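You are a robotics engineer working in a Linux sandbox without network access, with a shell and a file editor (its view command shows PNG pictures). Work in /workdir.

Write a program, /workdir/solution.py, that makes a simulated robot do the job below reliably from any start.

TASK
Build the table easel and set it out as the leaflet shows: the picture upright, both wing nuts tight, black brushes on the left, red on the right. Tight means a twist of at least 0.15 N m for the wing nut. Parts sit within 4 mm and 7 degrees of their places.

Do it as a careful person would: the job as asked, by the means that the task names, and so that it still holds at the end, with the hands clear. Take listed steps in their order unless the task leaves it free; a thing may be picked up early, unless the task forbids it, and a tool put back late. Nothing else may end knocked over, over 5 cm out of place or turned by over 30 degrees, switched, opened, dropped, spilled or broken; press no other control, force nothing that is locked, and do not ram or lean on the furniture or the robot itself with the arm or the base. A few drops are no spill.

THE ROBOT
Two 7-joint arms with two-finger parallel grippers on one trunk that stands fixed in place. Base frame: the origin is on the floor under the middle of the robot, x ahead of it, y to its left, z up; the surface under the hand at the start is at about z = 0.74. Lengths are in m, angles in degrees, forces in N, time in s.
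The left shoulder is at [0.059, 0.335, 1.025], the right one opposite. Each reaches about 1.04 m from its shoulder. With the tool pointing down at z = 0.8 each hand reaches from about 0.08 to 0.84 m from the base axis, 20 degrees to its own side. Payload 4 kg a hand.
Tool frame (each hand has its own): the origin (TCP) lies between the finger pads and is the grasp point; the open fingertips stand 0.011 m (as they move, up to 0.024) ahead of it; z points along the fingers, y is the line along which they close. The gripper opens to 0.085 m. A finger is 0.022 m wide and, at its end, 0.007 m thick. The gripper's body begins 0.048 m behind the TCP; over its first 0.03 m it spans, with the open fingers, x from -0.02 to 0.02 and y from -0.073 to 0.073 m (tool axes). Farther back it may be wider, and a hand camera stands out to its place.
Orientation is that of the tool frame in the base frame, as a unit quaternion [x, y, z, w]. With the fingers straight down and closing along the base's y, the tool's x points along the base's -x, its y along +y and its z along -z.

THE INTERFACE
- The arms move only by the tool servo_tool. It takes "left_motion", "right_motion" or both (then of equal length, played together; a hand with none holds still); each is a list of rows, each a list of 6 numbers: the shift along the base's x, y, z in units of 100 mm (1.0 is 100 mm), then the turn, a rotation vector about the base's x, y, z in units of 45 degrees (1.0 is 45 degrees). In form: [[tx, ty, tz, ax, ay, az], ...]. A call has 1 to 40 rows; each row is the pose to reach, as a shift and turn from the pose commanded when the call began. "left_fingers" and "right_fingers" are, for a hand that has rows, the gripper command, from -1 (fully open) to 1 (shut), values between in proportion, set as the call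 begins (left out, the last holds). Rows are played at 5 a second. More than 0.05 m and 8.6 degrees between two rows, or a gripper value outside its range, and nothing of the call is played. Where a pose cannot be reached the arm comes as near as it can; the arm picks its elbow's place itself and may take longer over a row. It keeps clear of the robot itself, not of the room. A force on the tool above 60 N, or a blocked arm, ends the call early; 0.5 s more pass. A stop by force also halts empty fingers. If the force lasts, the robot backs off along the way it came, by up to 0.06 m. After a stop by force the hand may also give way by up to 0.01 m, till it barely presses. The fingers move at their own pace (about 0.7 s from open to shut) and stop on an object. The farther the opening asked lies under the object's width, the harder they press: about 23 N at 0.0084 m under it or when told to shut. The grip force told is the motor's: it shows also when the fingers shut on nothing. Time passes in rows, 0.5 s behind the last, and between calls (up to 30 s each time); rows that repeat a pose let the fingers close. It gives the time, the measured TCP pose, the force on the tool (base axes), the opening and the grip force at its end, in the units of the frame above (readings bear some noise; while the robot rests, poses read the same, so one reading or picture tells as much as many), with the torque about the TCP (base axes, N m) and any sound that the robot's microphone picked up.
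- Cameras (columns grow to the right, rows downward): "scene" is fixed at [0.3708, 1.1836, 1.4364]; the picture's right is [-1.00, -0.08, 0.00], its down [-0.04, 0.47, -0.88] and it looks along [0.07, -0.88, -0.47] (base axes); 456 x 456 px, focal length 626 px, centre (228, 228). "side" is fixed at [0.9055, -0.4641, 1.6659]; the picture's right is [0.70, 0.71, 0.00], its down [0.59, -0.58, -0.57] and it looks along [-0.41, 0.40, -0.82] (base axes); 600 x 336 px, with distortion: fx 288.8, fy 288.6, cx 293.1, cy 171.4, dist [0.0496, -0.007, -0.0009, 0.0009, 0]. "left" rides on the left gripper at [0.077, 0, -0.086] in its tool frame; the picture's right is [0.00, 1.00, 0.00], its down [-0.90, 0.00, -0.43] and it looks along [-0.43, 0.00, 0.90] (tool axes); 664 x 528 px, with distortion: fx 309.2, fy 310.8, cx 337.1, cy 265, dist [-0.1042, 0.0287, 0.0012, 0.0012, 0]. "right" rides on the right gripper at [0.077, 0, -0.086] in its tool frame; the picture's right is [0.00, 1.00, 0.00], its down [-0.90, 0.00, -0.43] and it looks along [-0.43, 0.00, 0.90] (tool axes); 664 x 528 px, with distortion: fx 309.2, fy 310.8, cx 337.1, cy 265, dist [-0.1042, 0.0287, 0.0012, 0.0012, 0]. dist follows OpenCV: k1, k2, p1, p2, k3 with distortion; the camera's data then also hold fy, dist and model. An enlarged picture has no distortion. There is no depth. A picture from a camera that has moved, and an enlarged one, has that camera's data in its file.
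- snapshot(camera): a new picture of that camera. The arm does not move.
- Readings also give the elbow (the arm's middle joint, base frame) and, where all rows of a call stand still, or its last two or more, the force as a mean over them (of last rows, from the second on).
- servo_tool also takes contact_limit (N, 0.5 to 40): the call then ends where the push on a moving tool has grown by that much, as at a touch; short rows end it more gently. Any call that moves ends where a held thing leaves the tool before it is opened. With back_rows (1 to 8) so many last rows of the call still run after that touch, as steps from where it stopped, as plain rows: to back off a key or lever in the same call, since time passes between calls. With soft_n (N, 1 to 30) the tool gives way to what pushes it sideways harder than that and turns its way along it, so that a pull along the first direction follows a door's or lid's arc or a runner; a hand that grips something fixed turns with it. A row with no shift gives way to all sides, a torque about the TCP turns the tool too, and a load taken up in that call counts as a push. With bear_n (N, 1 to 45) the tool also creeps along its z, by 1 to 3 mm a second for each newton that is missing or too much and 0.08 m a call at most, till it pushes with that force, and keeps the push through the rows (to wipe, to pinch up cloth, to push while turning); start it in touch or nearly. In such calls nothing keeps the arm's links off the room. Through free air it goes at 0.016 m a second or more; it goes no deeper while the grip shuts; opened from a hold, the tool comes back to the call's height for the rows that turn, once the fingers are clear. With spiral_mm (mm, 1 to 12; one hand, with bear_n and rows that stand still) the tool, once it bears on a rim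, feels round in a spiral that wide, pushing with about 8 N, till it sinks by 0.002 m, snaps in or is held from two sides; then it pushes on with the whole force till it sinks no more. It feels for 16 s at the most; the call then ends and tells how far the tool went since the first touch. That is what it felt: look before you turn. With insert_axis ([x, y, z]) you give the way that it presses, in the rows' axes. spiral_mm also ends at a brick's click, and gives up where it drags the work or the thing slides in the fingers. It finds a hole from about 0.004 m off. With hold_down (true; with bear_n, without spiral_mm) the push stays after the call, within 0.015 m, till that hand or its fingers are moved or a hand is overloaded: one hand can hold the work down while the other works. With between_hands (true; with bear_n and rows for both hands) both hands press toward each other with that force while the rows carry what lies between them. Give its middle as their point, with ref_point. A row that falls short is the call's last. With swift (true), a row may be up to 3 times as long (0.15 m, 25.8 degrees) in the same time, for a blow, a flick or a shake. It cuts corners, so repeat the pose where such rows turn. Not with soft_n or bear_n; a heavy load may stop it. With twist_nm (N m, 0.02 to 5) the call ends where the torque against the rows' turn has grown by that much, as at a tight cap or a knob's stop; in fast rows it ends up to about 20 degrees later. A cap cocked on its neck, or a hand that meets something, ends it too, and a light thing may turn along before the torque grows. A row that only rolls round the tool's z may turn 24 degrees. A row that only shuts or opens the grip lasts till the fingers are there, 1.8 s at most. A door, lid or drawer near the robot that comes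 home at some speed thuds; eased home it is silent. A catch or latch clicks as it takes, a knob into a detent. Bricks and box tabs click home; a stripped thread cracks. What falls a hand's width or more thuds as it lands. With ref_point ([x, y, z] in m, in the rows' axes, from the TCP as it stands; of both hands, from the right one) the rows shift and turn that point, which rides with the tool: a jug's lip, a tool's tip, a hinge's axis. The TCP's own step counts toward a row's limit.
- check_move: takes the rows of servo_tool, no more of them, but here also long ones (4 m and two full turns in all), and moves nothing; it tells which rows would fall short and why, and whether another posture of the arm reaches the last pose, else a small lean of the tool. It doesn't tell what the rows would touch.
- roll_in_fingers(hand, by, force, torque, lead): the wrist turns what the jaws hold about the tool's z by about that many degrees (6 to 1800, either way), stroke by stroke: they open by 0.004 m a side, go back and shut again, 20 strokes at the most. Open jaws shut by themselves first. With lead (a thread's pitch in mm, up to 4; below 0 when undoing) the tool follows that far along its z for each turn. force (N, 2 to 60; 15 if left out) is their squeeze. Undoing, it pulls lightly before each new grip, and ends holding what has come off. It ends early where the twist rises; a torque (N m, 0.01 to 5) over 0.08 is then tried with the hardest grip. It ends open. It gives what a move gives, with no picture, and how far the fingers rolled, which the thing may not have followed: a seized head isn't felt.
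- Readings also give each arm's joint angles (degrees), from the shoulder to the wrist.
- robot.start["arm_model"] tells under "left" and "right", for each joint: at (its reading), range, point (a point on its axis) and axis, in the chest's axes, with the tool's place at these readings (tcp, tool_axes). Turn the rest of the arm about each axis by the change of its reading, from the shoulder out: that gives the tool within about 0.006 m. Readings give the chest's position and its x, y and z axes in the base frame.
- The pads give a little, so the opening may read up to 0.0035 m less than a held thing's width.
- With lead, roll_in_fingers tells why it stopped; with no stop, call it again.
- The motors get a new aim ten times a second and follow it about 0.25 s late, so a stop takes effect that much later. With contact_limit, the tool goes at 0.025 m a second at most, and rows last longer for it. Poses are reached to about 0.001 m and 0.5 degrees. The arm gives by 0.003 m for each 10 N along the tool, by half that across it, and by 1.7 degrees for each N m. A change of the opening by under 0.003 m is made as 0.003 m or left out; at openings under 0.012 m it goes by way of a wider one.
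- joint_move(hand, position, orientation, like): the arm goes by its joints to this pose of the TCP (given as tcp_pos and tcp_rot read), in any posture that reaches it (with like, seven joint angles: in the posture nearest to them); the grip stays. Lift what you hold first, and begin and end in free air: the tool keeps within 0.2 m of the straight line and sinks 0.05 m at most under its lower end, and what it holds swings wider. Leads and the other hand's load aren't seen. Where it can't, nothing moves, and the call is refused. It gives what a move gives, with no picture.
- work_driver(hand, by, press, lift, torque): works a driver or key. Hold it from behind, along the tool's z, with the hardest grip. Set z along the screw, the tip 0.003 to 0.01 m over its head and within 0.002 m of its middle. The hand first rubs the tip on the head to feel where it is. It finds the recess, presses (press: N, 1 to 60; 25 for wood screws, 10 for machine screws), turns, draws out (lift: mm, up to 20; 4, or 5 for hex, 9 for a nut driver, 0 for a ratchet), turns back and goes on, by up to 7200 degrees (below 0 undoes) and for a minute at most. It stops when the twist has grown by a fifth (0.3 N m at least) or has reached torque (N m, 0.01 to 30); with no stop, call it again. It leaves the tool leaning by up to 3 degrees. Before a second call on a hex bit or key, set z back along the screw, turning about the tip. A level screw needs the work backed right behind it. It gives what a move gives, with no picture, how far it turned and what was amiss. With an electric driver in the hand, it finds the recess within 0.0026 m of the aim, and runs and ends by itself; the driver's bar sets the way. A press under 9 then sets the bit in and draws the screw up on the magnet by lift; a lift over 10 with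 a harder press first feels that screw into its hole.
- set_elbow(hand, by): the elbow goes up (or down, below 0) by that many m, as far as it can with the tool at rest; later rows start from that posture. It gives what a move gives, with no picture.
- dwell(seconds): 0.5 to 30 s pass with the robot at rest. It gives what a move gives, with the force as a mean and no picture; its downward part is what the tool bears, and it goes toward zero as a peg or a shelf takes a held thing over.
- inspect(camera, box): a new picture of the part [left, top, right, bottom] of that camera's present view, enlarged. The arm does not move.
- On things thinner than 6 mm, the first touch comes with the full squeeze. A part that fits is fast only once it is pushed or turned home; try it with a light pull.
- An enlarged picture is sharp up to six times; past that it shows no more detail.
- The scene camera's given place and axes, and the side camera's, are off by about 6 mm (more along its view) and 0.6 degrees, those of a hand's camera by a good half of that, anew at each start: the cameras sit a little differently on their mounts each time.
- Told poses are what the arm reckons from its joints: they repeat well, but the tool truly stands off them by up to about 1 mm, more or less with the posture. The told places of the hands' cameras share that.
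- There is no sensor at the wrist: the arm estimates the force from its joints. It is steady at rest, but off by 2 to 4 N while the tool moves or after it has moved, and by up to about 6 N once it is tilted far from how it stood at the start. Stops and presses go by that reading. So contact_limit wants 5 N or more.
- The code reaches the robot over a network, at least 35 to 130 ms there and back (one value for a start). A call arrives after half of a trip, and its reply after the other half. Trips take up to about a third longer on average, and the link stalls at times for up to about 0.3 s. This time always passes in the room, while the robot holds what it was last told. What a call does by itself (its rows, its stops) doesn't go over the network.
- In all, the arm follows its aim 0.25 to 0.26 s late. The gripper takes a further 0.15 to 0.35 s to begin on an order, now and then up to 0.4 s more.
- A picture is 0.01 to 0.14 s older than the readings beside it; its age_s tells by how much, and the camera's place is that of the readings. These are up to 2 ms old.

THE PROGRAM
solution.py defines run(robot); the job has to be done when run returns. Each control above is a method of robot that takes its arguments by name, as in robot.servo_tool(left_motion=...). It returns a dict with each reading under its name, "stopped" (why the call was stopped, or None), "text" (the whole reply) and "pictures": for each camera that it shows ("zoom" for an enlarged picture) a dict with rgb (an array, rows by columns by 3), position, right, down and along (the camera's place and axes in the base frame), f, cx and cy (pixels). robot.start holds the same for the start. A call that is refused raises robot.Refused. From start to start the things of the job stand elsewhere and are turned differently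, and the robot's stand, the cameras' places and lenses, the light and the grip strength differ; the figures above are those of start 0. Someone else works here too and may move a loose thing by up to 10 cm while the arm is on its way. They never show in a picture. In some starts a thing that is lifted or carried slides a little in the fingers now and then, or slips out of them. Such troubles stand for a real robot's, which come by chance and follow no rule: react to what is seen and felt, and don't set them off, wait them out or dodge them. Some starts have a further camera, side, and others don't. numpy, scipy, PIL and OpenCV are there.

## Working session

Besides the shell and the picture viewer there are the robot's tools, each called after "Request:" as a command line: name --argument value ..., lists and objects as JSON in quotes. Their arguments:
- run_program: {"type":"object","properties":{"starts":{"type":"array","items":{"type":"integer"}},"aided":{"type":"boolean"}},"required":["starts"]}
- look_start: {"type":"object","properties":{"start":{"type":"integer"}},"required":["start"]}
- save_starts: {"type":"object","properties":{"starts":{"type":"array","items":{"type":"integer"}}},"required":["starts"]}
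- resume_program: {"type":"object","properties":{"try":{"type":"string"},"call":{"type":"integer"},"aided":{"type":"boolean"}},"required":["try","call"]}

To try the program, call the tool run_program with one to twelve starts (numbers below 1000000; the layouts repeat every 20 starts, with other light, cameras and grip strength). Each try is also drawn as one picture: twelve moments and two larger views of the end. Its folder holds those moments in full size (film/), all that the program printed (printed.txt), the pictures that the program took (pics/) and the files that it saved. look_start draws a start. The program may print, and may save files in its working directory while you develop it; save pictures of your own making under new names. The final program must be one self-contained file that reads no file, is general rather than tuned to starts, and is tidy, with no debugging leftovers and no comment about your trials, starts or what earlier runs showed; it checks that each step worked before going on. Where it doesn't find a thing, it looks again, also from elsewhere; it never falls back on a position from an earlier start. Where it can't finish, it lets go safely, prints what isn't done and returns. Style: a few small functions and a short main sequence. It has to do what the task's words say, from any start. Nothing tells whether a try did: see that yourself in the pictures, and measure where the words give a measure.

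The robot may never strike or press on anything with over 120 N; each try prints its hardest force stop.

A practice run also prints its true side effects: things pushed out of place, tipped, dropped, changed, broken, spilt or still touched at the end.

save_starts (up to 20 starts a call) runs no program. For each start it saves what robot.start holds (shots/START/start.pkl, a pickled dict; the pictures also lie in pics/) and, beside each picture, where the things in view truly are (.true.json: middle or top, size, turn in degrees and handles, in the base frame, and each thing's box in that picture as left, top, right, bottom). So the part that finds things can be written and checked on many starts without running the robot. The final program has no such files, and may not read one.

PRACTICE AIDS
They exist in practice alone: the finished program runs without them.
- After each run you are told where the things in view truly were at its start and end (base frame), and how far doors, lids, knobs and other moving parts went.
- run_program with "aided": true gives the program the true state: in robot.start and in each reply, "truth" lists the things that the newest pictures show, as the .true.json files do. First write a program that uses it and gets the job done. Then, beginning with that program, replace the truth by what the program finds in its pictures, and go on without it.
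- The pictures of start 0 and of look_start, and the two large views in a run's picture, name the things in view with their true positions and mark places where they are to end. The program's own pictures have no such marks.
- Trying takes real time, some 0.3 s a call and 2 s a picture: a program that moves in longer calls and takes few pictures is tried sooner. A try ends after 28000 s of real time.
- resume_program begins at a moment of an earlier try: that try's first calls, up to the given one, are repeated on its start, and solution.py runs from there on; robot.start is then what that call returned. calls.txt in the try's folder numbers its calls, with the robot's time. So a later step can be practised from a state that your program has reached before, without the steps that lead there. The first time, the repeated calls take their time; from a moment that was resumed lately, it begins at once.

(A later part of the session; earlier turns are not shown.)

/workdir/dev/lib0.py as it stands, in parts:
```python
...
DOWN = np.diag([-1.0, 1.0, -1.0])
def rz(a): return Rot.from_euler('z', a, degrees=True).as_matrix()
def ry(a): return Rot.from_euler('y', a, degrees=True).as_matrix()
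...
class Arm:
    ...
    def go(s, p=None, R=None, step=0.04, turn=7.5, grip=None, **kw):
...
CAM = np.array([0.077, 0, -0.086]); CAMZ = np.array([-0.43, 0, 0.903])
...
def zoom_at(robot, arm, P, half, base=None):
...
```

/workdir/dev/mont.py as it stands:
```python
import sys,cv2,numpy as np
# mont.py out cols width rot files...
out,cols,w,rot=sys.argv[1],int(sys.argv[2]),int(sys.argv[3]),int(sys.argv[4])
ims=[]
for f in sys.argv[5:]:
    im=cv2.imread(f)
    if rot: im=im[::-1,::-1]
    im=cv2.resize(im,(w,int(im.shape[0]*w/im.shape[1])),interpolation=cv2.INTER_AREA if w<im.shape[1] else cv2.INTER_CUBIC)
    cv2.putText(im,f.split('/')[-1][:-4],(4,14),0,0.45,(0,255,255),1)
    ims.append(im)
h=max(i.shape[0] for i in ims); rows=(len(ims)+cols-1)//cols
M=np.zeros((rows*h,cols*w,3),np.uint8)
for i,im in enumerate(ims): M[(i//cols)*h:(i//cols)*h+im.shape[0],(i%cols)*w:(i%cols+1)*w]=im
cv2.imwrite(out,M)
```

View /tmp/a.png

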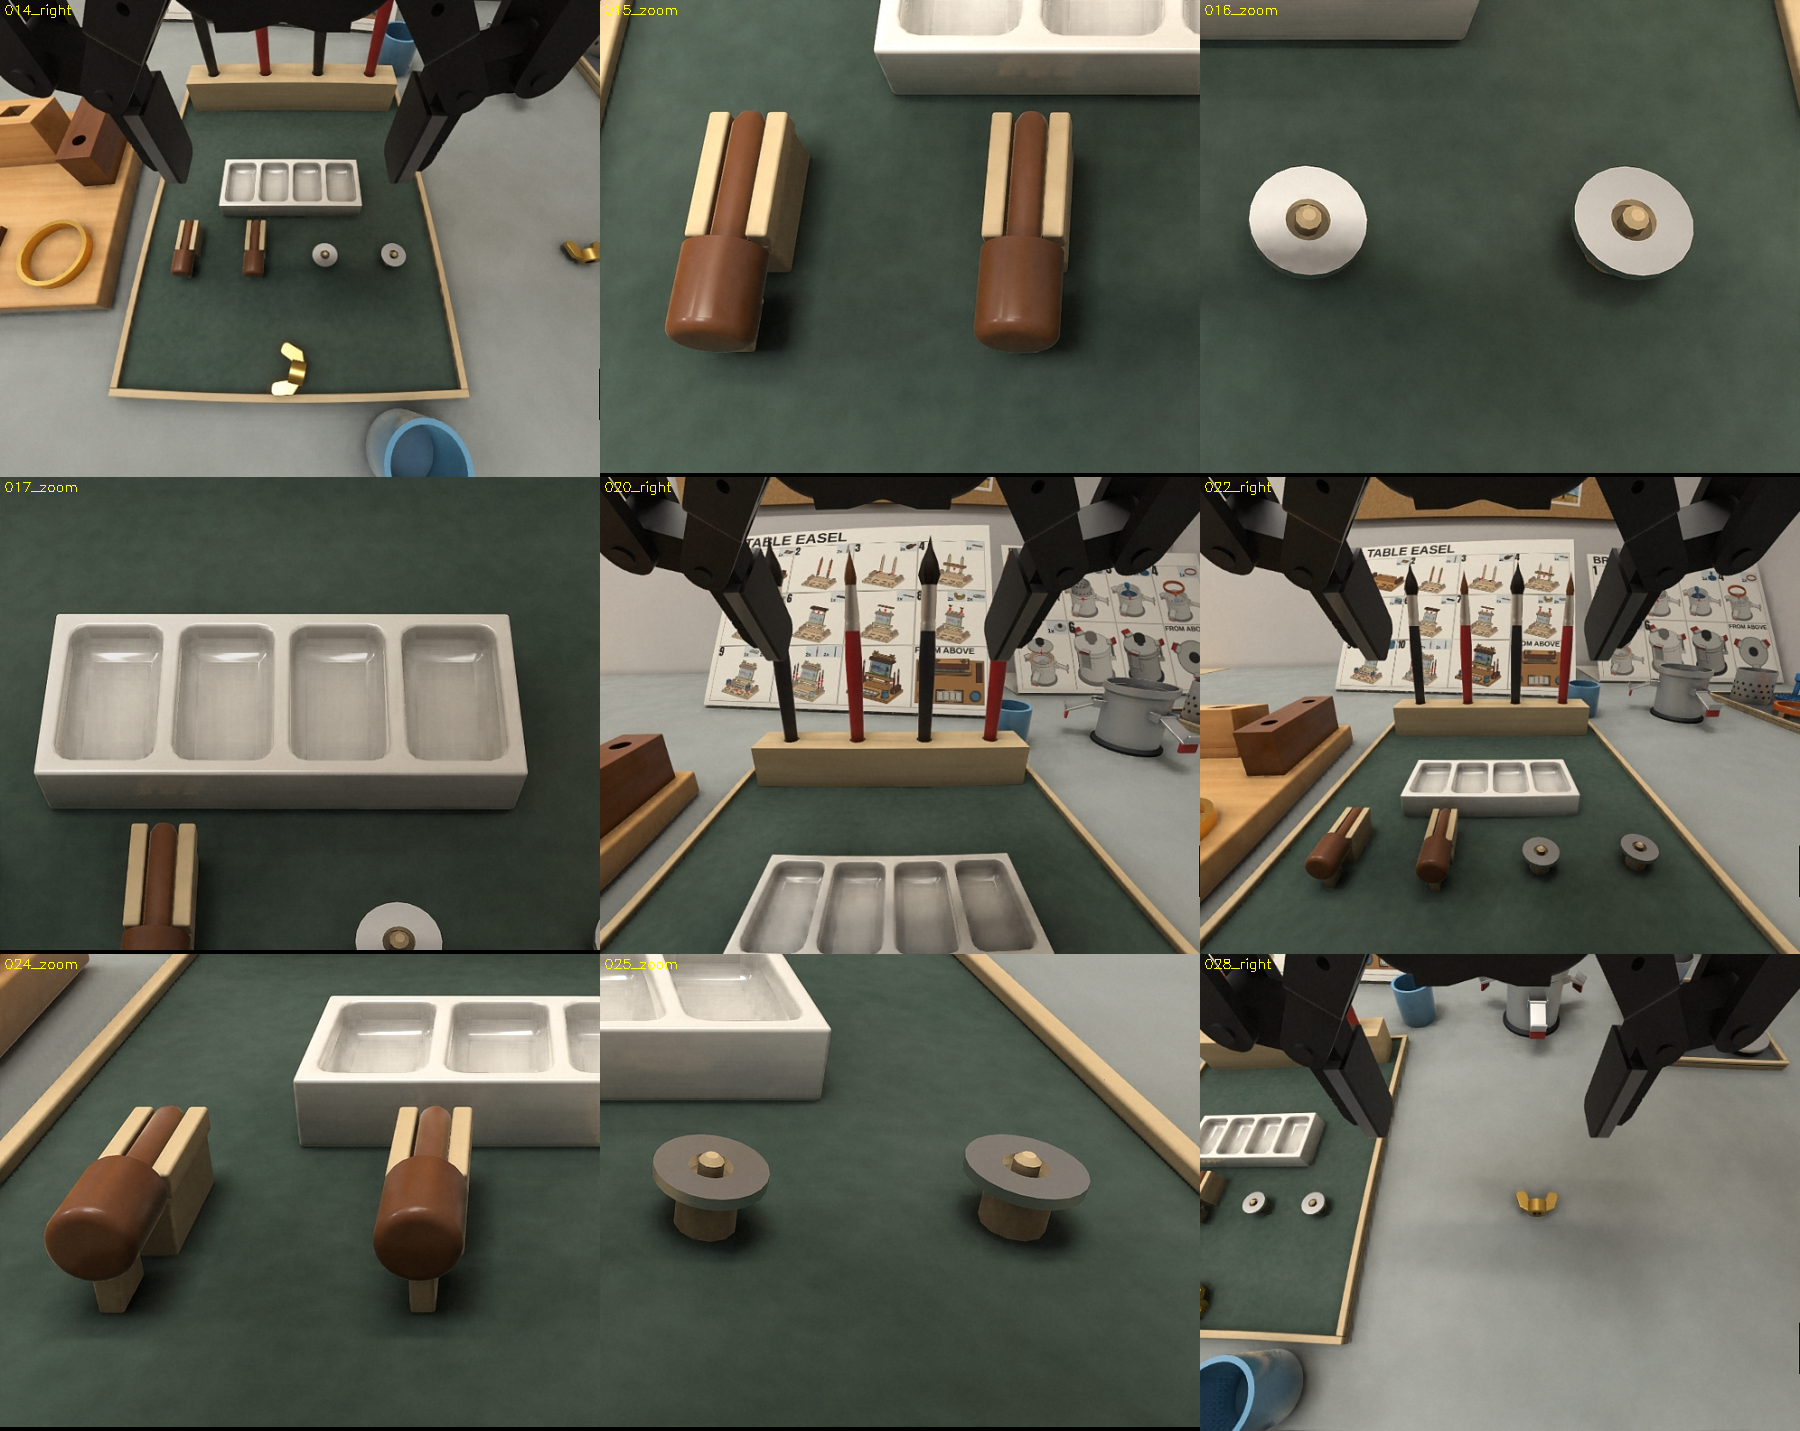

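View /tmp/b.png

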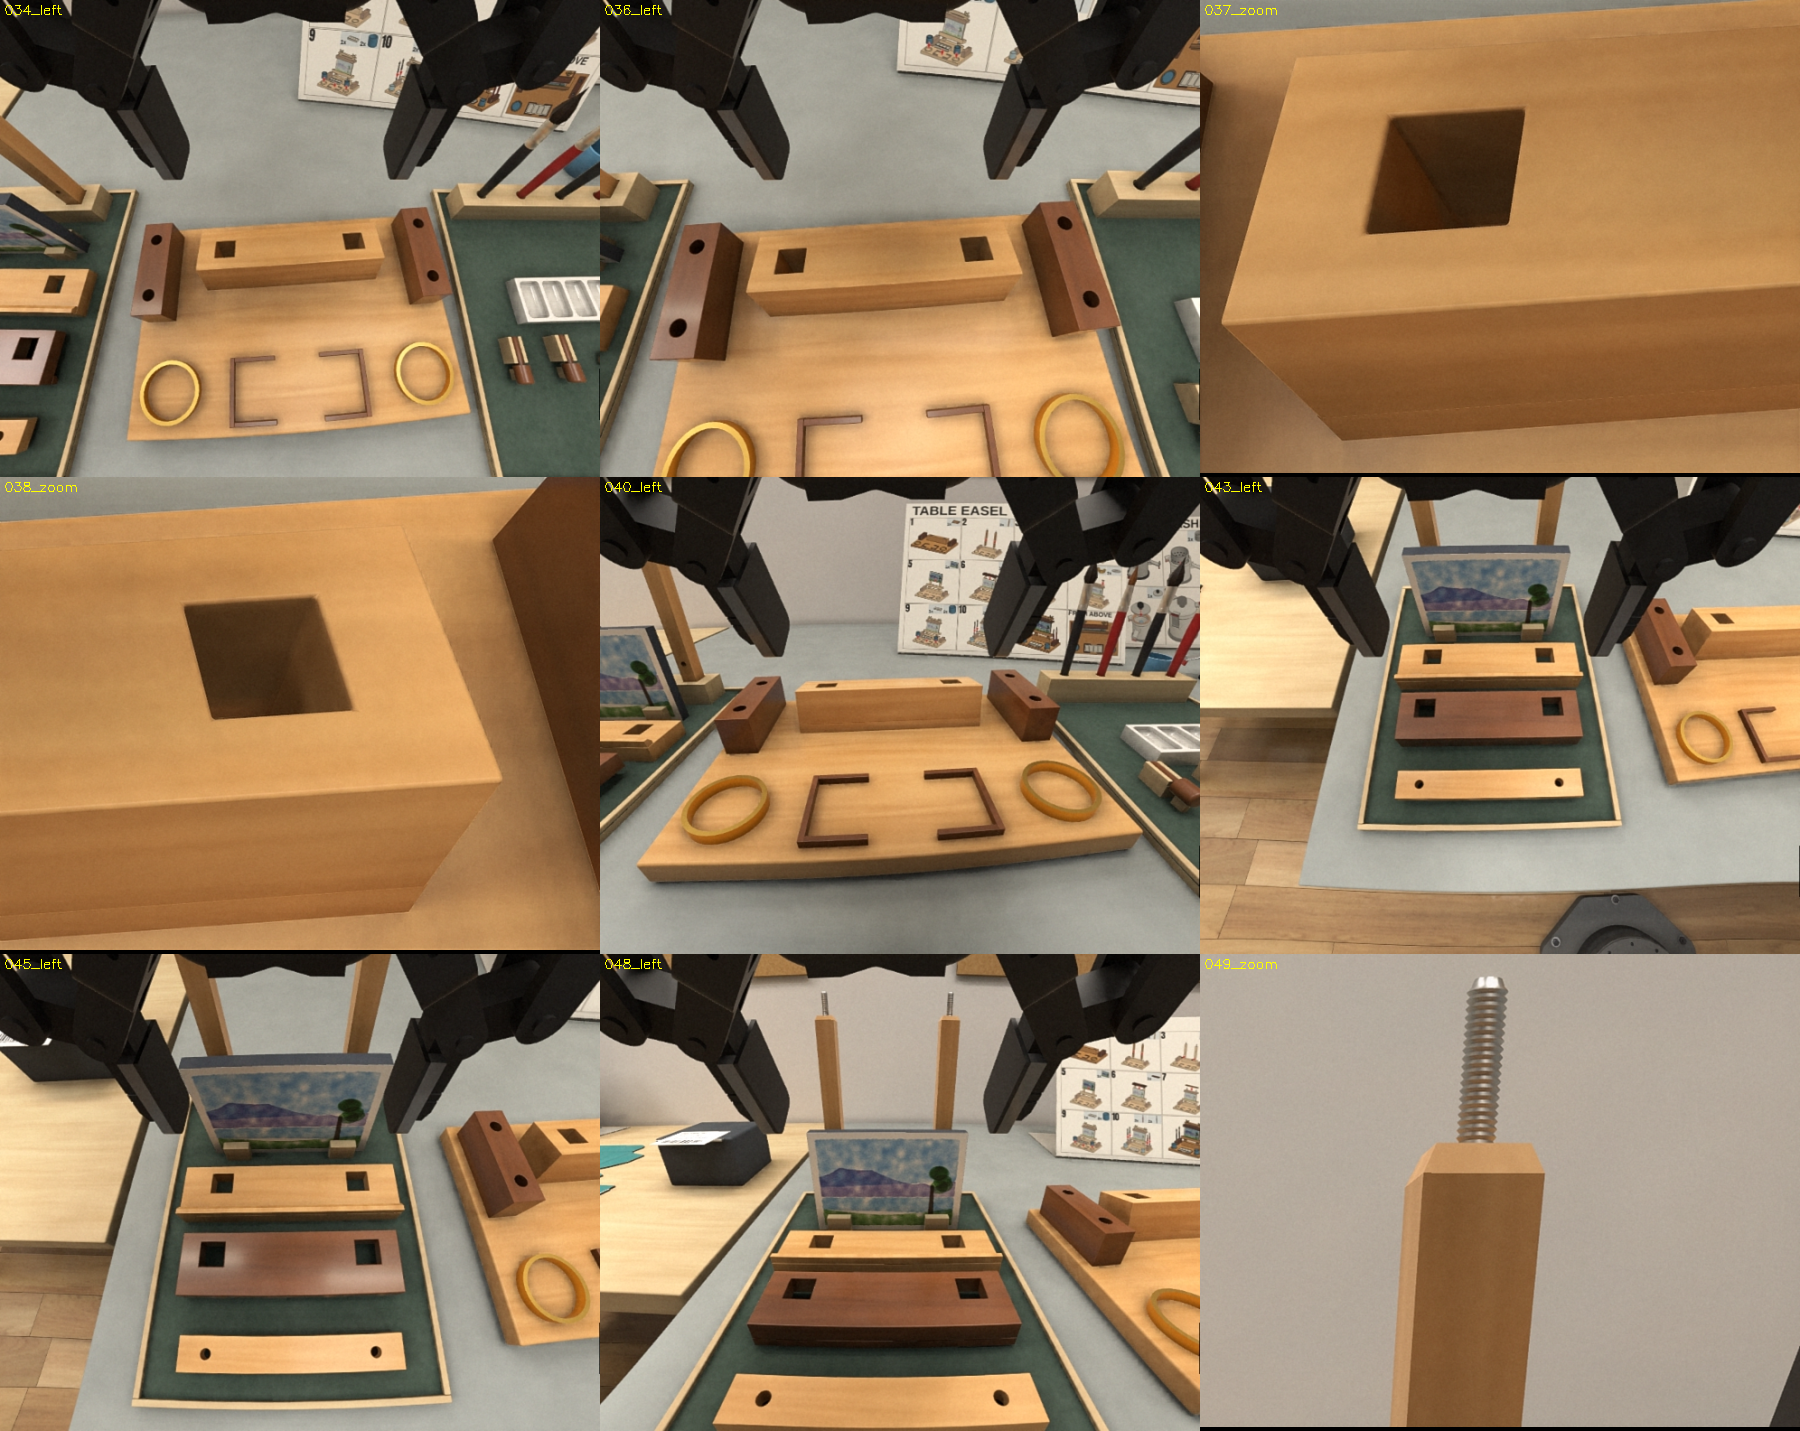

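View /tmp/c.png

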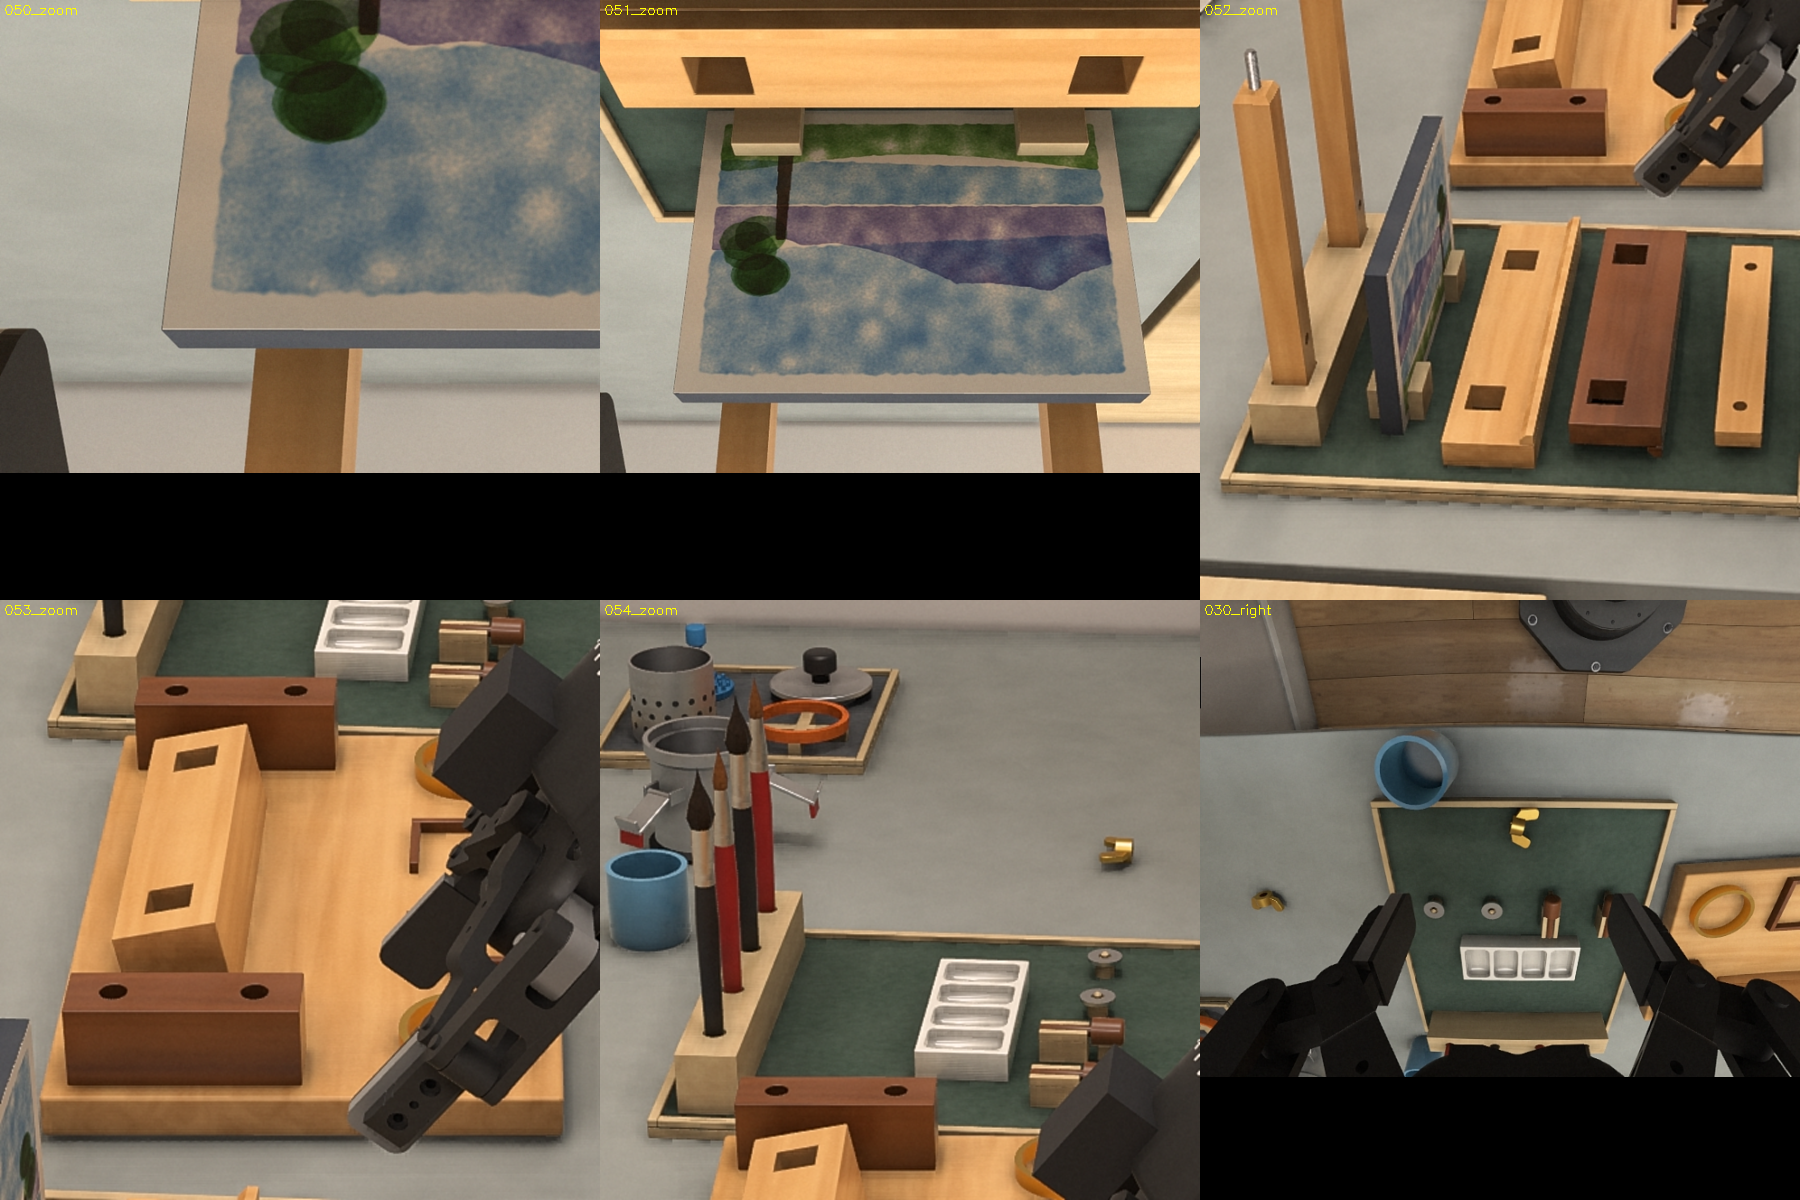

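```bash
cd /workdir
python3 -c "
import pickle,numpy as np
from scipy.spatial.transform import Rotation as Rot
np.set_printoptions(precision=4,suppress=True,linewidth=200)
for s in range(0,20,2):
    d=pickle.load(open(f'shots/{s}/start.pkl','rb'))
    o=[]
    for h in ['left','right']:
        p=d['pictures'][h]; R=Rot.from_quat(d[h+'_tcp_rot']).as_matrix()
        o+=[R.T@(p['position']-d[h+'_tcp_pos']),R.T@p['along'],p['f']]
    print(s,*o,d['left_joint angles'],d['right_joint angles'], d['pictures']['scene']['position'])
"; ls -la --time-style=full-iso runs/004_start0/ runs/004_start0/pics | awk '{print $7,$9}' | sed -n '2,12p;80,90p'; cat runs/004_start0/calls.txt | tr '\n' ';'
```

```text
0 [ 0.0766  0.0007 -0.0862] [-0.4294  0.0009  0.9031] 309.2 [ 0.0767  0.001  -0.0862] [-0.428  -0.0001  0.9038] 309.2 [-7.4, 29.5, -39.4, 84.0, 19.1, 73.3, 146.2] [-16.2, 15.0, -48.5, 86.7, 11.2, 83.3, 147.4] [0.3708 1.1836 1.4364]
2 [ 0.0776  0.0001 -0.086 ] [-0.4325 -0.0019  0.9017] 309.2 [ 0.0781  0.0004 -0.0866] [-0.4324 -0.0025  0.9017] 309.2 [9.3, 34.4, -31.0, 68.0, 17.1, 81.9, 141.8] [115.0, -36.0, 75.9, 92.3, 35.1, 96.3, 142.2] [0.2349 0.783  1.1876]
4 [ 0.0773 -0.0002 -0.0862] [-0.429   0.0004  0.9033] 309.2 [ 0.078  -0.     -0.0864] [-0.4287 -0.0003  0.9035] 309.2 [2.2, 34.5, -37.0, 76.2, 20.5, 76.0, 140.8] [37.8, 27.5, 66.5, 84.2, -25.3, 84.6, -151.4] [-0.101  -0.9001  1.1021]
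6 [ 0.0762  0.0004 -0.086 ] [-0.4294  0.0003  0.9032] 309.2 [ 0.0759  0.0004 -0.0865] [-0.4306 -0.0016  0.9024] 309.2 [22.6, 27.6, -19.4, 81.0, 9.2, 72.8, 137.4] [25.5, 23.1, 50.6, 93.3, -18.5, 72.6, -151.6] [-0.0328  1.1096  1.2352]
8 [ 0.0762 -0.0002 -0.0858] [-0.4303  0.001   0.9027] 309.2 [ 0.0762 -0.0007 -0.0862] [-0.4304  0.001   0.9026] 309.2 [-23.3, 38.6, -72.8, 80.1, 36.6, 87.2, 132.8] [-1.1, 31.1, -38.4, 74.1, 19.0, 81.1, 143.9] [0.3444 1.0268 1.1981]
10 [ 0.0762  0.0002 -0.0862] [-0.4306 -0.0009  0.9026] 309.2 [ 0.0749  0.0004 -0.0836] [-0.4307 -0.0002  0.9025] 309.2 [-10.1, 26.2, -36.8, 87.2, 16.2, 71.9, 151.0] [-16.8, 29.6, -51.4, 82.6, 23.2, 78.8, 144.5] [0.0305 1.2349 1.2854]
12 [ 0.0766 -0.0005 -0.0861] [-0.4303 -0.0005  0.9027] 309.2 [ 0.0771 -0.0007 -0.0862] [-0.4306 -0.0003  0.9025] 309.2 [24.7, 20.9, -26.1, 89.0, 9.4, 72.4, 127.8] [35.2, 29.5, 69.3, 84.5, -27.6, 84.7, -146.0] [0.3116 0.7652 1.0663]
14 [ 0.0768 -0.0006 -0.0858] [-0.4297  0.0001  0.903 ] 309.2 [ 0.0775 -0.0012 -0.0863] [-0.4297  0.      0.9029] 309.2 [-8.8, 25.0, -33.3, 88.0, 14.2, 71.2, 153.3] [4.8, 21.8, -35.8, 80.8, 12.7, 81.5, 139.5] [0.8692 0.8567 1.1933]
16 [ 0.0775 -0.0003 -0.0862] [-0.4291 -0.0011  0.9032] 309.2 [ 0.0778 -0.0004 -0.0863] [-0.4294 -0.0003  0.9031] 309.2 [42.8, 22.3, -4.2, 87.8, 1.6, 70.1, 132.8] [-11.7, 27.6, 30.3, 79.5, -13.9, 76.6, -137.6] [0.205  1.5534 1.2491]
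18 [ 0.0764  0.0004 -0.0862] [-0.4297 -0.0011  0.9029] 309.2 [ 0.0756  0.0005 -0.0863] [-0.4305 -0.0014  0.9026] 309.2 [-3.8, 32.1, -41.7, 77.1, 21.1, 78.6, 142.4] [-52.8, 35.8, -92.0, 91.1, 35.8, 90.3, 140.5] [0.0732 0.825  1.1879]
 
22:16:43.724836390 .
22:15:51.656834780 ..
00:00:00.000000000 calls.txt
22:16:43.704836390 film
00:00:00.000000000 film.png
22:16:38.509172068 pics
22:15:52.015078296 printed.txt
22:15:51.670848103 solution.py
 
 
00:00:00.000000000 051_zoom.json
00:00:00.000000000 051_zoom.png
00:00:00.000000000 052_zoom.json
00:00:00.000000000 052_zoom.png
00:00:00.000000000 053_zoom.json
00:00:00.000000000 053_zoom.png
00:00:00.000000000 054_zoom.json
00:00:00.000000000 054_zoom.png
1 1.9 s servo_tool;2 3.5 s servo_tool;3 3.6 s inspect;4 3.7 s inspect;5 3.8 s inspect;6 3.9 s inspect;7 4.0 s inspect;8 4.0 s inspect;9 4.1 s inspect;10 4.2 s inspect;11 6.2 s servo_tool;12 8.3 s servo_tool;13 8.4 s snapshot;14 8.5 s inspect;15 8.6 s inspect;16 8.7 s inspect;17 11.6 s servo_tool;18 11.7 s snapshot;19 13.1 s servo_tool;20 13.2 s snapshot;21 15.7 s servo_tool;22 15.8 s inspect;23 15.9 s inspect;24 18.0 s servo_tool;25 18.1 s snapshot;26 19.9 s servo_tool;27 20.0 s snapshot;28 22.0 s servo_tool;29 24.1 s servo_tool;30 24.2 s snapshot;31 25.4 s servo_tool;32 25.5 s snapshot;33 25.5 s inspect;34 25.6 s inspect;35 28.7 s servo_tool;36 28.8 s snapshot;37 31.4 s servo_tool;38 31.5 s snapshot;39 33.3 s servo_tool;40 33.3 s snapshot;41 37.5 s servo_tool;42 37.6 s snapshot;43 37.7 s inspect;44 37.8 s inspect;45 37.9 s inspect;46 38.0 s inspect;47 38.0 s inspect;48 38.1 s inspect;
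```

```bash
cd /workdir; cat dev/lib0.py > solution.py; cat >> solution.py <<'EOF'
LOG=[]
def shot(robot, A, P, dist, R, name):
    R = R @ DOWN
    p = np.array(P) - R @ CAM - dist * (R @ np.array([-0.30, 0, 0.954]))
    r = A.go(p, R)
    print(name, np.round(p,3), 'err', np.round(np.linalg.norm(A.p-p)*1000,1), r[A.side+'_joint angles'], r[A.side+'_elbow'], list(r['pictures']), r['time'])
    pic = robot.snapshot(camera=A.side)['pictures'][A.side]
    LOG.append((name, A.side, {k:v for k,v in r.items() if k!='pictures'}, pic))
def aim(A,P,dist,R):
    R = R @ DOWN
    return np.array(P) - R @ CAM - dist * (R @ np.array([-0.43, 0, 0.903])), R
def run(robot):
    R = Arm(robot, 'right'); L = Arm(robot, 'left')
    def shot(A,P,dist,Q,name,zooms=()):
        p,Q=aim(A,P,dist,Q)
        r=A.go(p,Q)
        print(name, np.round(p,3), 'err', np.round(np.linalg.norm(A.p-p)*1000,1), r[A.side+'_joint angles'], r[A.side+'_elbow'], list(r['pictures']), r['time'])
        rd={k:v for k,v in r.items() if k!='pictures'}
        LOG.append((name, A.side, rd, robot.snapshot(camera=A.side)['pictures'][A.side]))
        for P,h in zooms: LOG.append((name+'z', A.side, rd, zoom_at(robot,A,P,h)['pictures']['zoom']))
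    R.go([0.42,-0.45,1.1])
    B=[0.531,0.049,0.77]; zb=[(B,0.17)]
    for yaw,tilt,d in [(0,0,.3),(0,25,.3),(0,-30,.3),(-50,0,.3),(-90,0,.32),(-90,-25,.34)]:
        shot(L,B,d,rz(yaw)@ry(-tilt if False else tilt),'base',zb)
    T=[0.52,0.363,0.77]; zt=[([.5,.363,.76],0.12)]
    L.go([0.45,0.25,1.08])
    for yaw,tilt,d in [(-90,0,.42),(-45,0,.36),(0,0,.30),(0,-25,.32),(0,-40,.36)]:
        shot(L,T,d,rz(yaw)@ry(tilt),'ltray',zt+[([.657,.365,.87],.14)])
    L.go([0.4,0.4,1.1],DOWN)
    R.go([0.45,-0.2,1.1])
    for yaw,tilt,d in [(0,0,.3),(0,-30,.3),(50,0,.3),(90,0,.32)]:
        shot(R,B,d,rz(yaw)@ry(tilt),'base',zb)
    R.go([0.45,-0.2,1.05])
    T=[0.50,-0.24,0.76]; zt=[([.484,-.19,.76],0.05),([.48,-.29,.756],0.05),([.541,-.24,.76],0.07)]
    for yaw,tilt,d in [(90,0,.27),(90,-30,.25),(0,0,.22),(0,-35,.22)]:
        shot(R,T,d,rz(yaw)@ry(tilt),'rtray',zt)
    T=[0.658,-0.24,0.83]
    for yaw,tilt,d in [(0,-45,.25),(40,-35,.3)]:
        shot(R,T,d,rz(yaw)@ry(tilt),'brush',[(T,.12)])
    T=[0.485,-0.45,0.745]
    R.go([0.45,-0.4,1.0])
    for yaw,tilt,d in [(0,25,.17),(0,-30,.17),(90,-30,.17),(180,-30,.17)]:
        shot(R,T,d,rz(yaw)@ry(tilt),'nut',[(T,.03)])
    pickle.dump(LOG,open('survey0.pkl','wb'))
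EOF
```

```text
(no output)
```

Request:
run_program --starts '[0]'

```text
start 0: the program ran to its end; ended at 66 s after 94 calls; force stops 0; side effects: none; picture: runs/005_start0/film.png
truly, at the start (base frame, m): easel base middle [0.531, 0.049, 0.77], turned -86.0 degrees; easel upright middle [0.656, 0.425, 0.859], turned -89.0 degrees; ledge peg middle [0.484, -0.165, 0.761], turned -90.0 degrees; steel washer middle [0.48, -0.265, 0.756], turned -90.0 degrees; blue water pot middle [0.358, -0.309, 0.761], turned 43.0 degrees; easel upright middle [0.657, 0.305, 0.859], turned -89.0 degrees; ledge peg middle [0.484, -0.215, 0.761], turned -90.0 degrees; steel washer middle [0.48, -0.315, 0.756], turned -90.0 degrees; blue water pot middle [0.731, -0.359, 0.761], turned 106.0 degrees; easel ledge middle [0.549, 0.364, 0.757], turned -89.0 degrees; painted landscape block middle [0.604, 0.364, 0.798], turned -89.0 degrees; easel clamp bar middle [0.484, 0.363, 0.758], turned -89.0 degrees; easel head rail middle [0.421, 0.362, 0.758], turned -89.0 degrees; four well china palette middle [0.541, -0.24, 0.754], turned -90.0 degrees; black mop paintbrush middle [0.658, -0.165, 0.83], turned -90.0 degrees; black mop paintbrush middle [0.658, -0.265, 0.83], turned -90.0 degrees
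truly, at the end (base frame, m): easel base middle [0.531, 0.049, 0.77], turned -86.0 degrees; easel upright middle [0.656, 0.425, 0.859], turned -89.0 degrees; ledge peg middle [0.484, -0.165, 0.761], turned -90.0 degrees; steel washer middle [0.48, -0.265, 0.756], turned -90.0 degrees; blue water pot middle [0.358, -0.309, 0.761], turned 43.0 degrees; easel upright middle [0.657, 0.305, 0.859], turned -89.0 degrees; ledge peg middle [0.484, -0.215, 0.761], turned -90.0 degrees; steel washer middle [0.48, -0.315, 0.756], turned -90.0 degrees; blue water pot middle [0.731, -0.359, 0.761], turned 106.0 degrees; easel ledge middle [0.549, 0.364, 0.757], turned -89.0 degrees; painted landscape block middle [0.604, 0.364, 0.798], turned -89.0 degrees; easel clamp bar middle [0.484, 0.363, 0.758], turned -89.0 degrees; easel head rail middle [0.421, 0.362, 0.758], turned -89.0 degrees; four well china palette middle [0.541, -0.24, 0.754], turned -90.0 degrees; black mop paintbrush middle [0.658, -0.165, 0.83], turned -90.0 degrees; black mop paintbrush middle [0.658, -0.265, 0.83], turned -90.0 degrees
498 0.089 0.955] err 1.1 [-0.3, 40.4, -52.6, 81.8, 32.2, 73.8, 175.3] [0.3291, 0.339, 1.3491] [] 12.2
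base [0.531 0.11  0.973] err 18.5 [-4.0, 77.1, -115.8, 78.6, 81.6, 117.3, 175.1] [0.467, 0.373, 1.124] [] 14.3
base [0.531 0.205 0.941] err 103.3 [-4.9, 78.0, -117.3, 79.8, 82.0, 117.5, 175.4] [0.4679, 0.3798, 1.118] [] 15.3
ltray [0.52  0.467 1.063] err 285.0 [-17.5, 69.1, -119.4, 85.8, 68.6, 117.6, 175.7] [0.429, 0.462, 1.18] [] 17.4
ltray [0.465 0.418 1.009] err 0.7 [-53.1, 66.0, -114.2, 92.6, 63.1, 110.7, 175.1] [0.2781, 0.6438, 1.201] [] 19.5
ltray [0.468 0.363 0.955] err 0.2 [-49.1, 61.5, -100.9, 99.2, 60.1, 95.7, 125.7] [0.29, 0.6161, 1.231] [] 21.5
ltray [0.379 0.363 0.928] err 0.6 [-69.1, 58.4, -117.3, 140.1, 75.4, 75.6, 99.4] [0.173, 0.6669, 1.25] [] 23.3
ltray [0.307 0.363 0.903] err 61.5 [-72.6, 55.0, -117.9, 145.0, 77.4, 70.6, 95.4] [0.148, 0.6601, 1.2711] [] 24.4
base [0.479 0.049 0.955] err 0.9 [18.3, 49.1, -54.1, 66.3, 38.2, 81.9, 113.2] [0.3609, -0.2391, 1.3041] [] 31.4
base [0.394 0.049 0.904] err 0.9 [40.9, 32.7, -34.1, 106.2, 62.1, 53.3, 68.2] [0.234, -0.1879, 1.381] [] 33.7
base [0.498 0.009 0.955] err 0.8 [7.6, 57.1, -76.0, 69.6, 54.7, 89.6, 157.2] [0.408, -0.294, 1.259] [] 36.1
base [ 0.531 -0.012  0.973] err 17.3 [9.6, 77.2, -114.9, 66.4, 87.8, 117.5, 175.3] [0.466, -0.276, 1.1228] [] 38.3
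rtray [ 0.5   -0.279  0.918] err 140.9 [-21.3, 67.5, -120.1, 89.9, 64.7, 117.4, 175.5] [0.415, -0.4838, 1.1912] [] 41.2
rtray [ 0.5   -0.336  0.866] err 199.9 [-22.6, 70.3, -122.3, 92.4, 66.3, 117.4, 175.3] [0.418, -0.496, 1.1719] [] 42.3
rtray [ 0.482 -0.24   0.873] err 0.5 [-30.7, 69.5, -94.5, 102.6, 69.1, 89.8, 107.3] [0.3912, -0.541, 1.1781] [] 45.6
rtray [ 0.421 -0.24   0.842] err 6.6 [-25.8, 59.9, -86.0, 144.9, 104.2, 79.8, 56.2] [0.3799, -0.497, 1.2411] [] 47.7
brush [ 0.538 -0.24   0.907] err 0.1 [-31.7, 59.0, -86.2, 134.6, 114.9, 78.4, 68.1] [0.358, -0.528, 1.2472] [] 49.6
brush [ 0.544 -0.336  0.952] err 0.9 [-65.0, 71.8, -105.7, 112.5, 74.1, 62.3, 167.2] [0.216, -0.696, 1.1619] [] 52.2
nut [ 0.517 -0.45   0.805] err 0.7 [-38.1, 74.9, -71.2, 68.6, 57.8, 101.5, 154.2] [0.3718, -0.587, 1.1401] [] 56.3
nut [ 0.455 -0.45   0.805] err 1.2 [-74.2, 70.6, -82.3, 138.4, 113.4, 59.0, 104.8] [0.1569, -0.713, 1.171] [] 58.7
nut [ 0.485 -0.48   0.805] err 1.2 [-41.3, 48.6, -9.3, 89.7, 160.1, -61.1, 136.8] [0.2929, -0.542, 1.304] [] 63.3
nut [ 0.515 -0.45   0.805] err 8.8 [-16.9, 57.8, 2.0, 65.8, 175.5, -86.0, 175.2] [0.3991, -0.4391, 1.2492] [] 66.1
```

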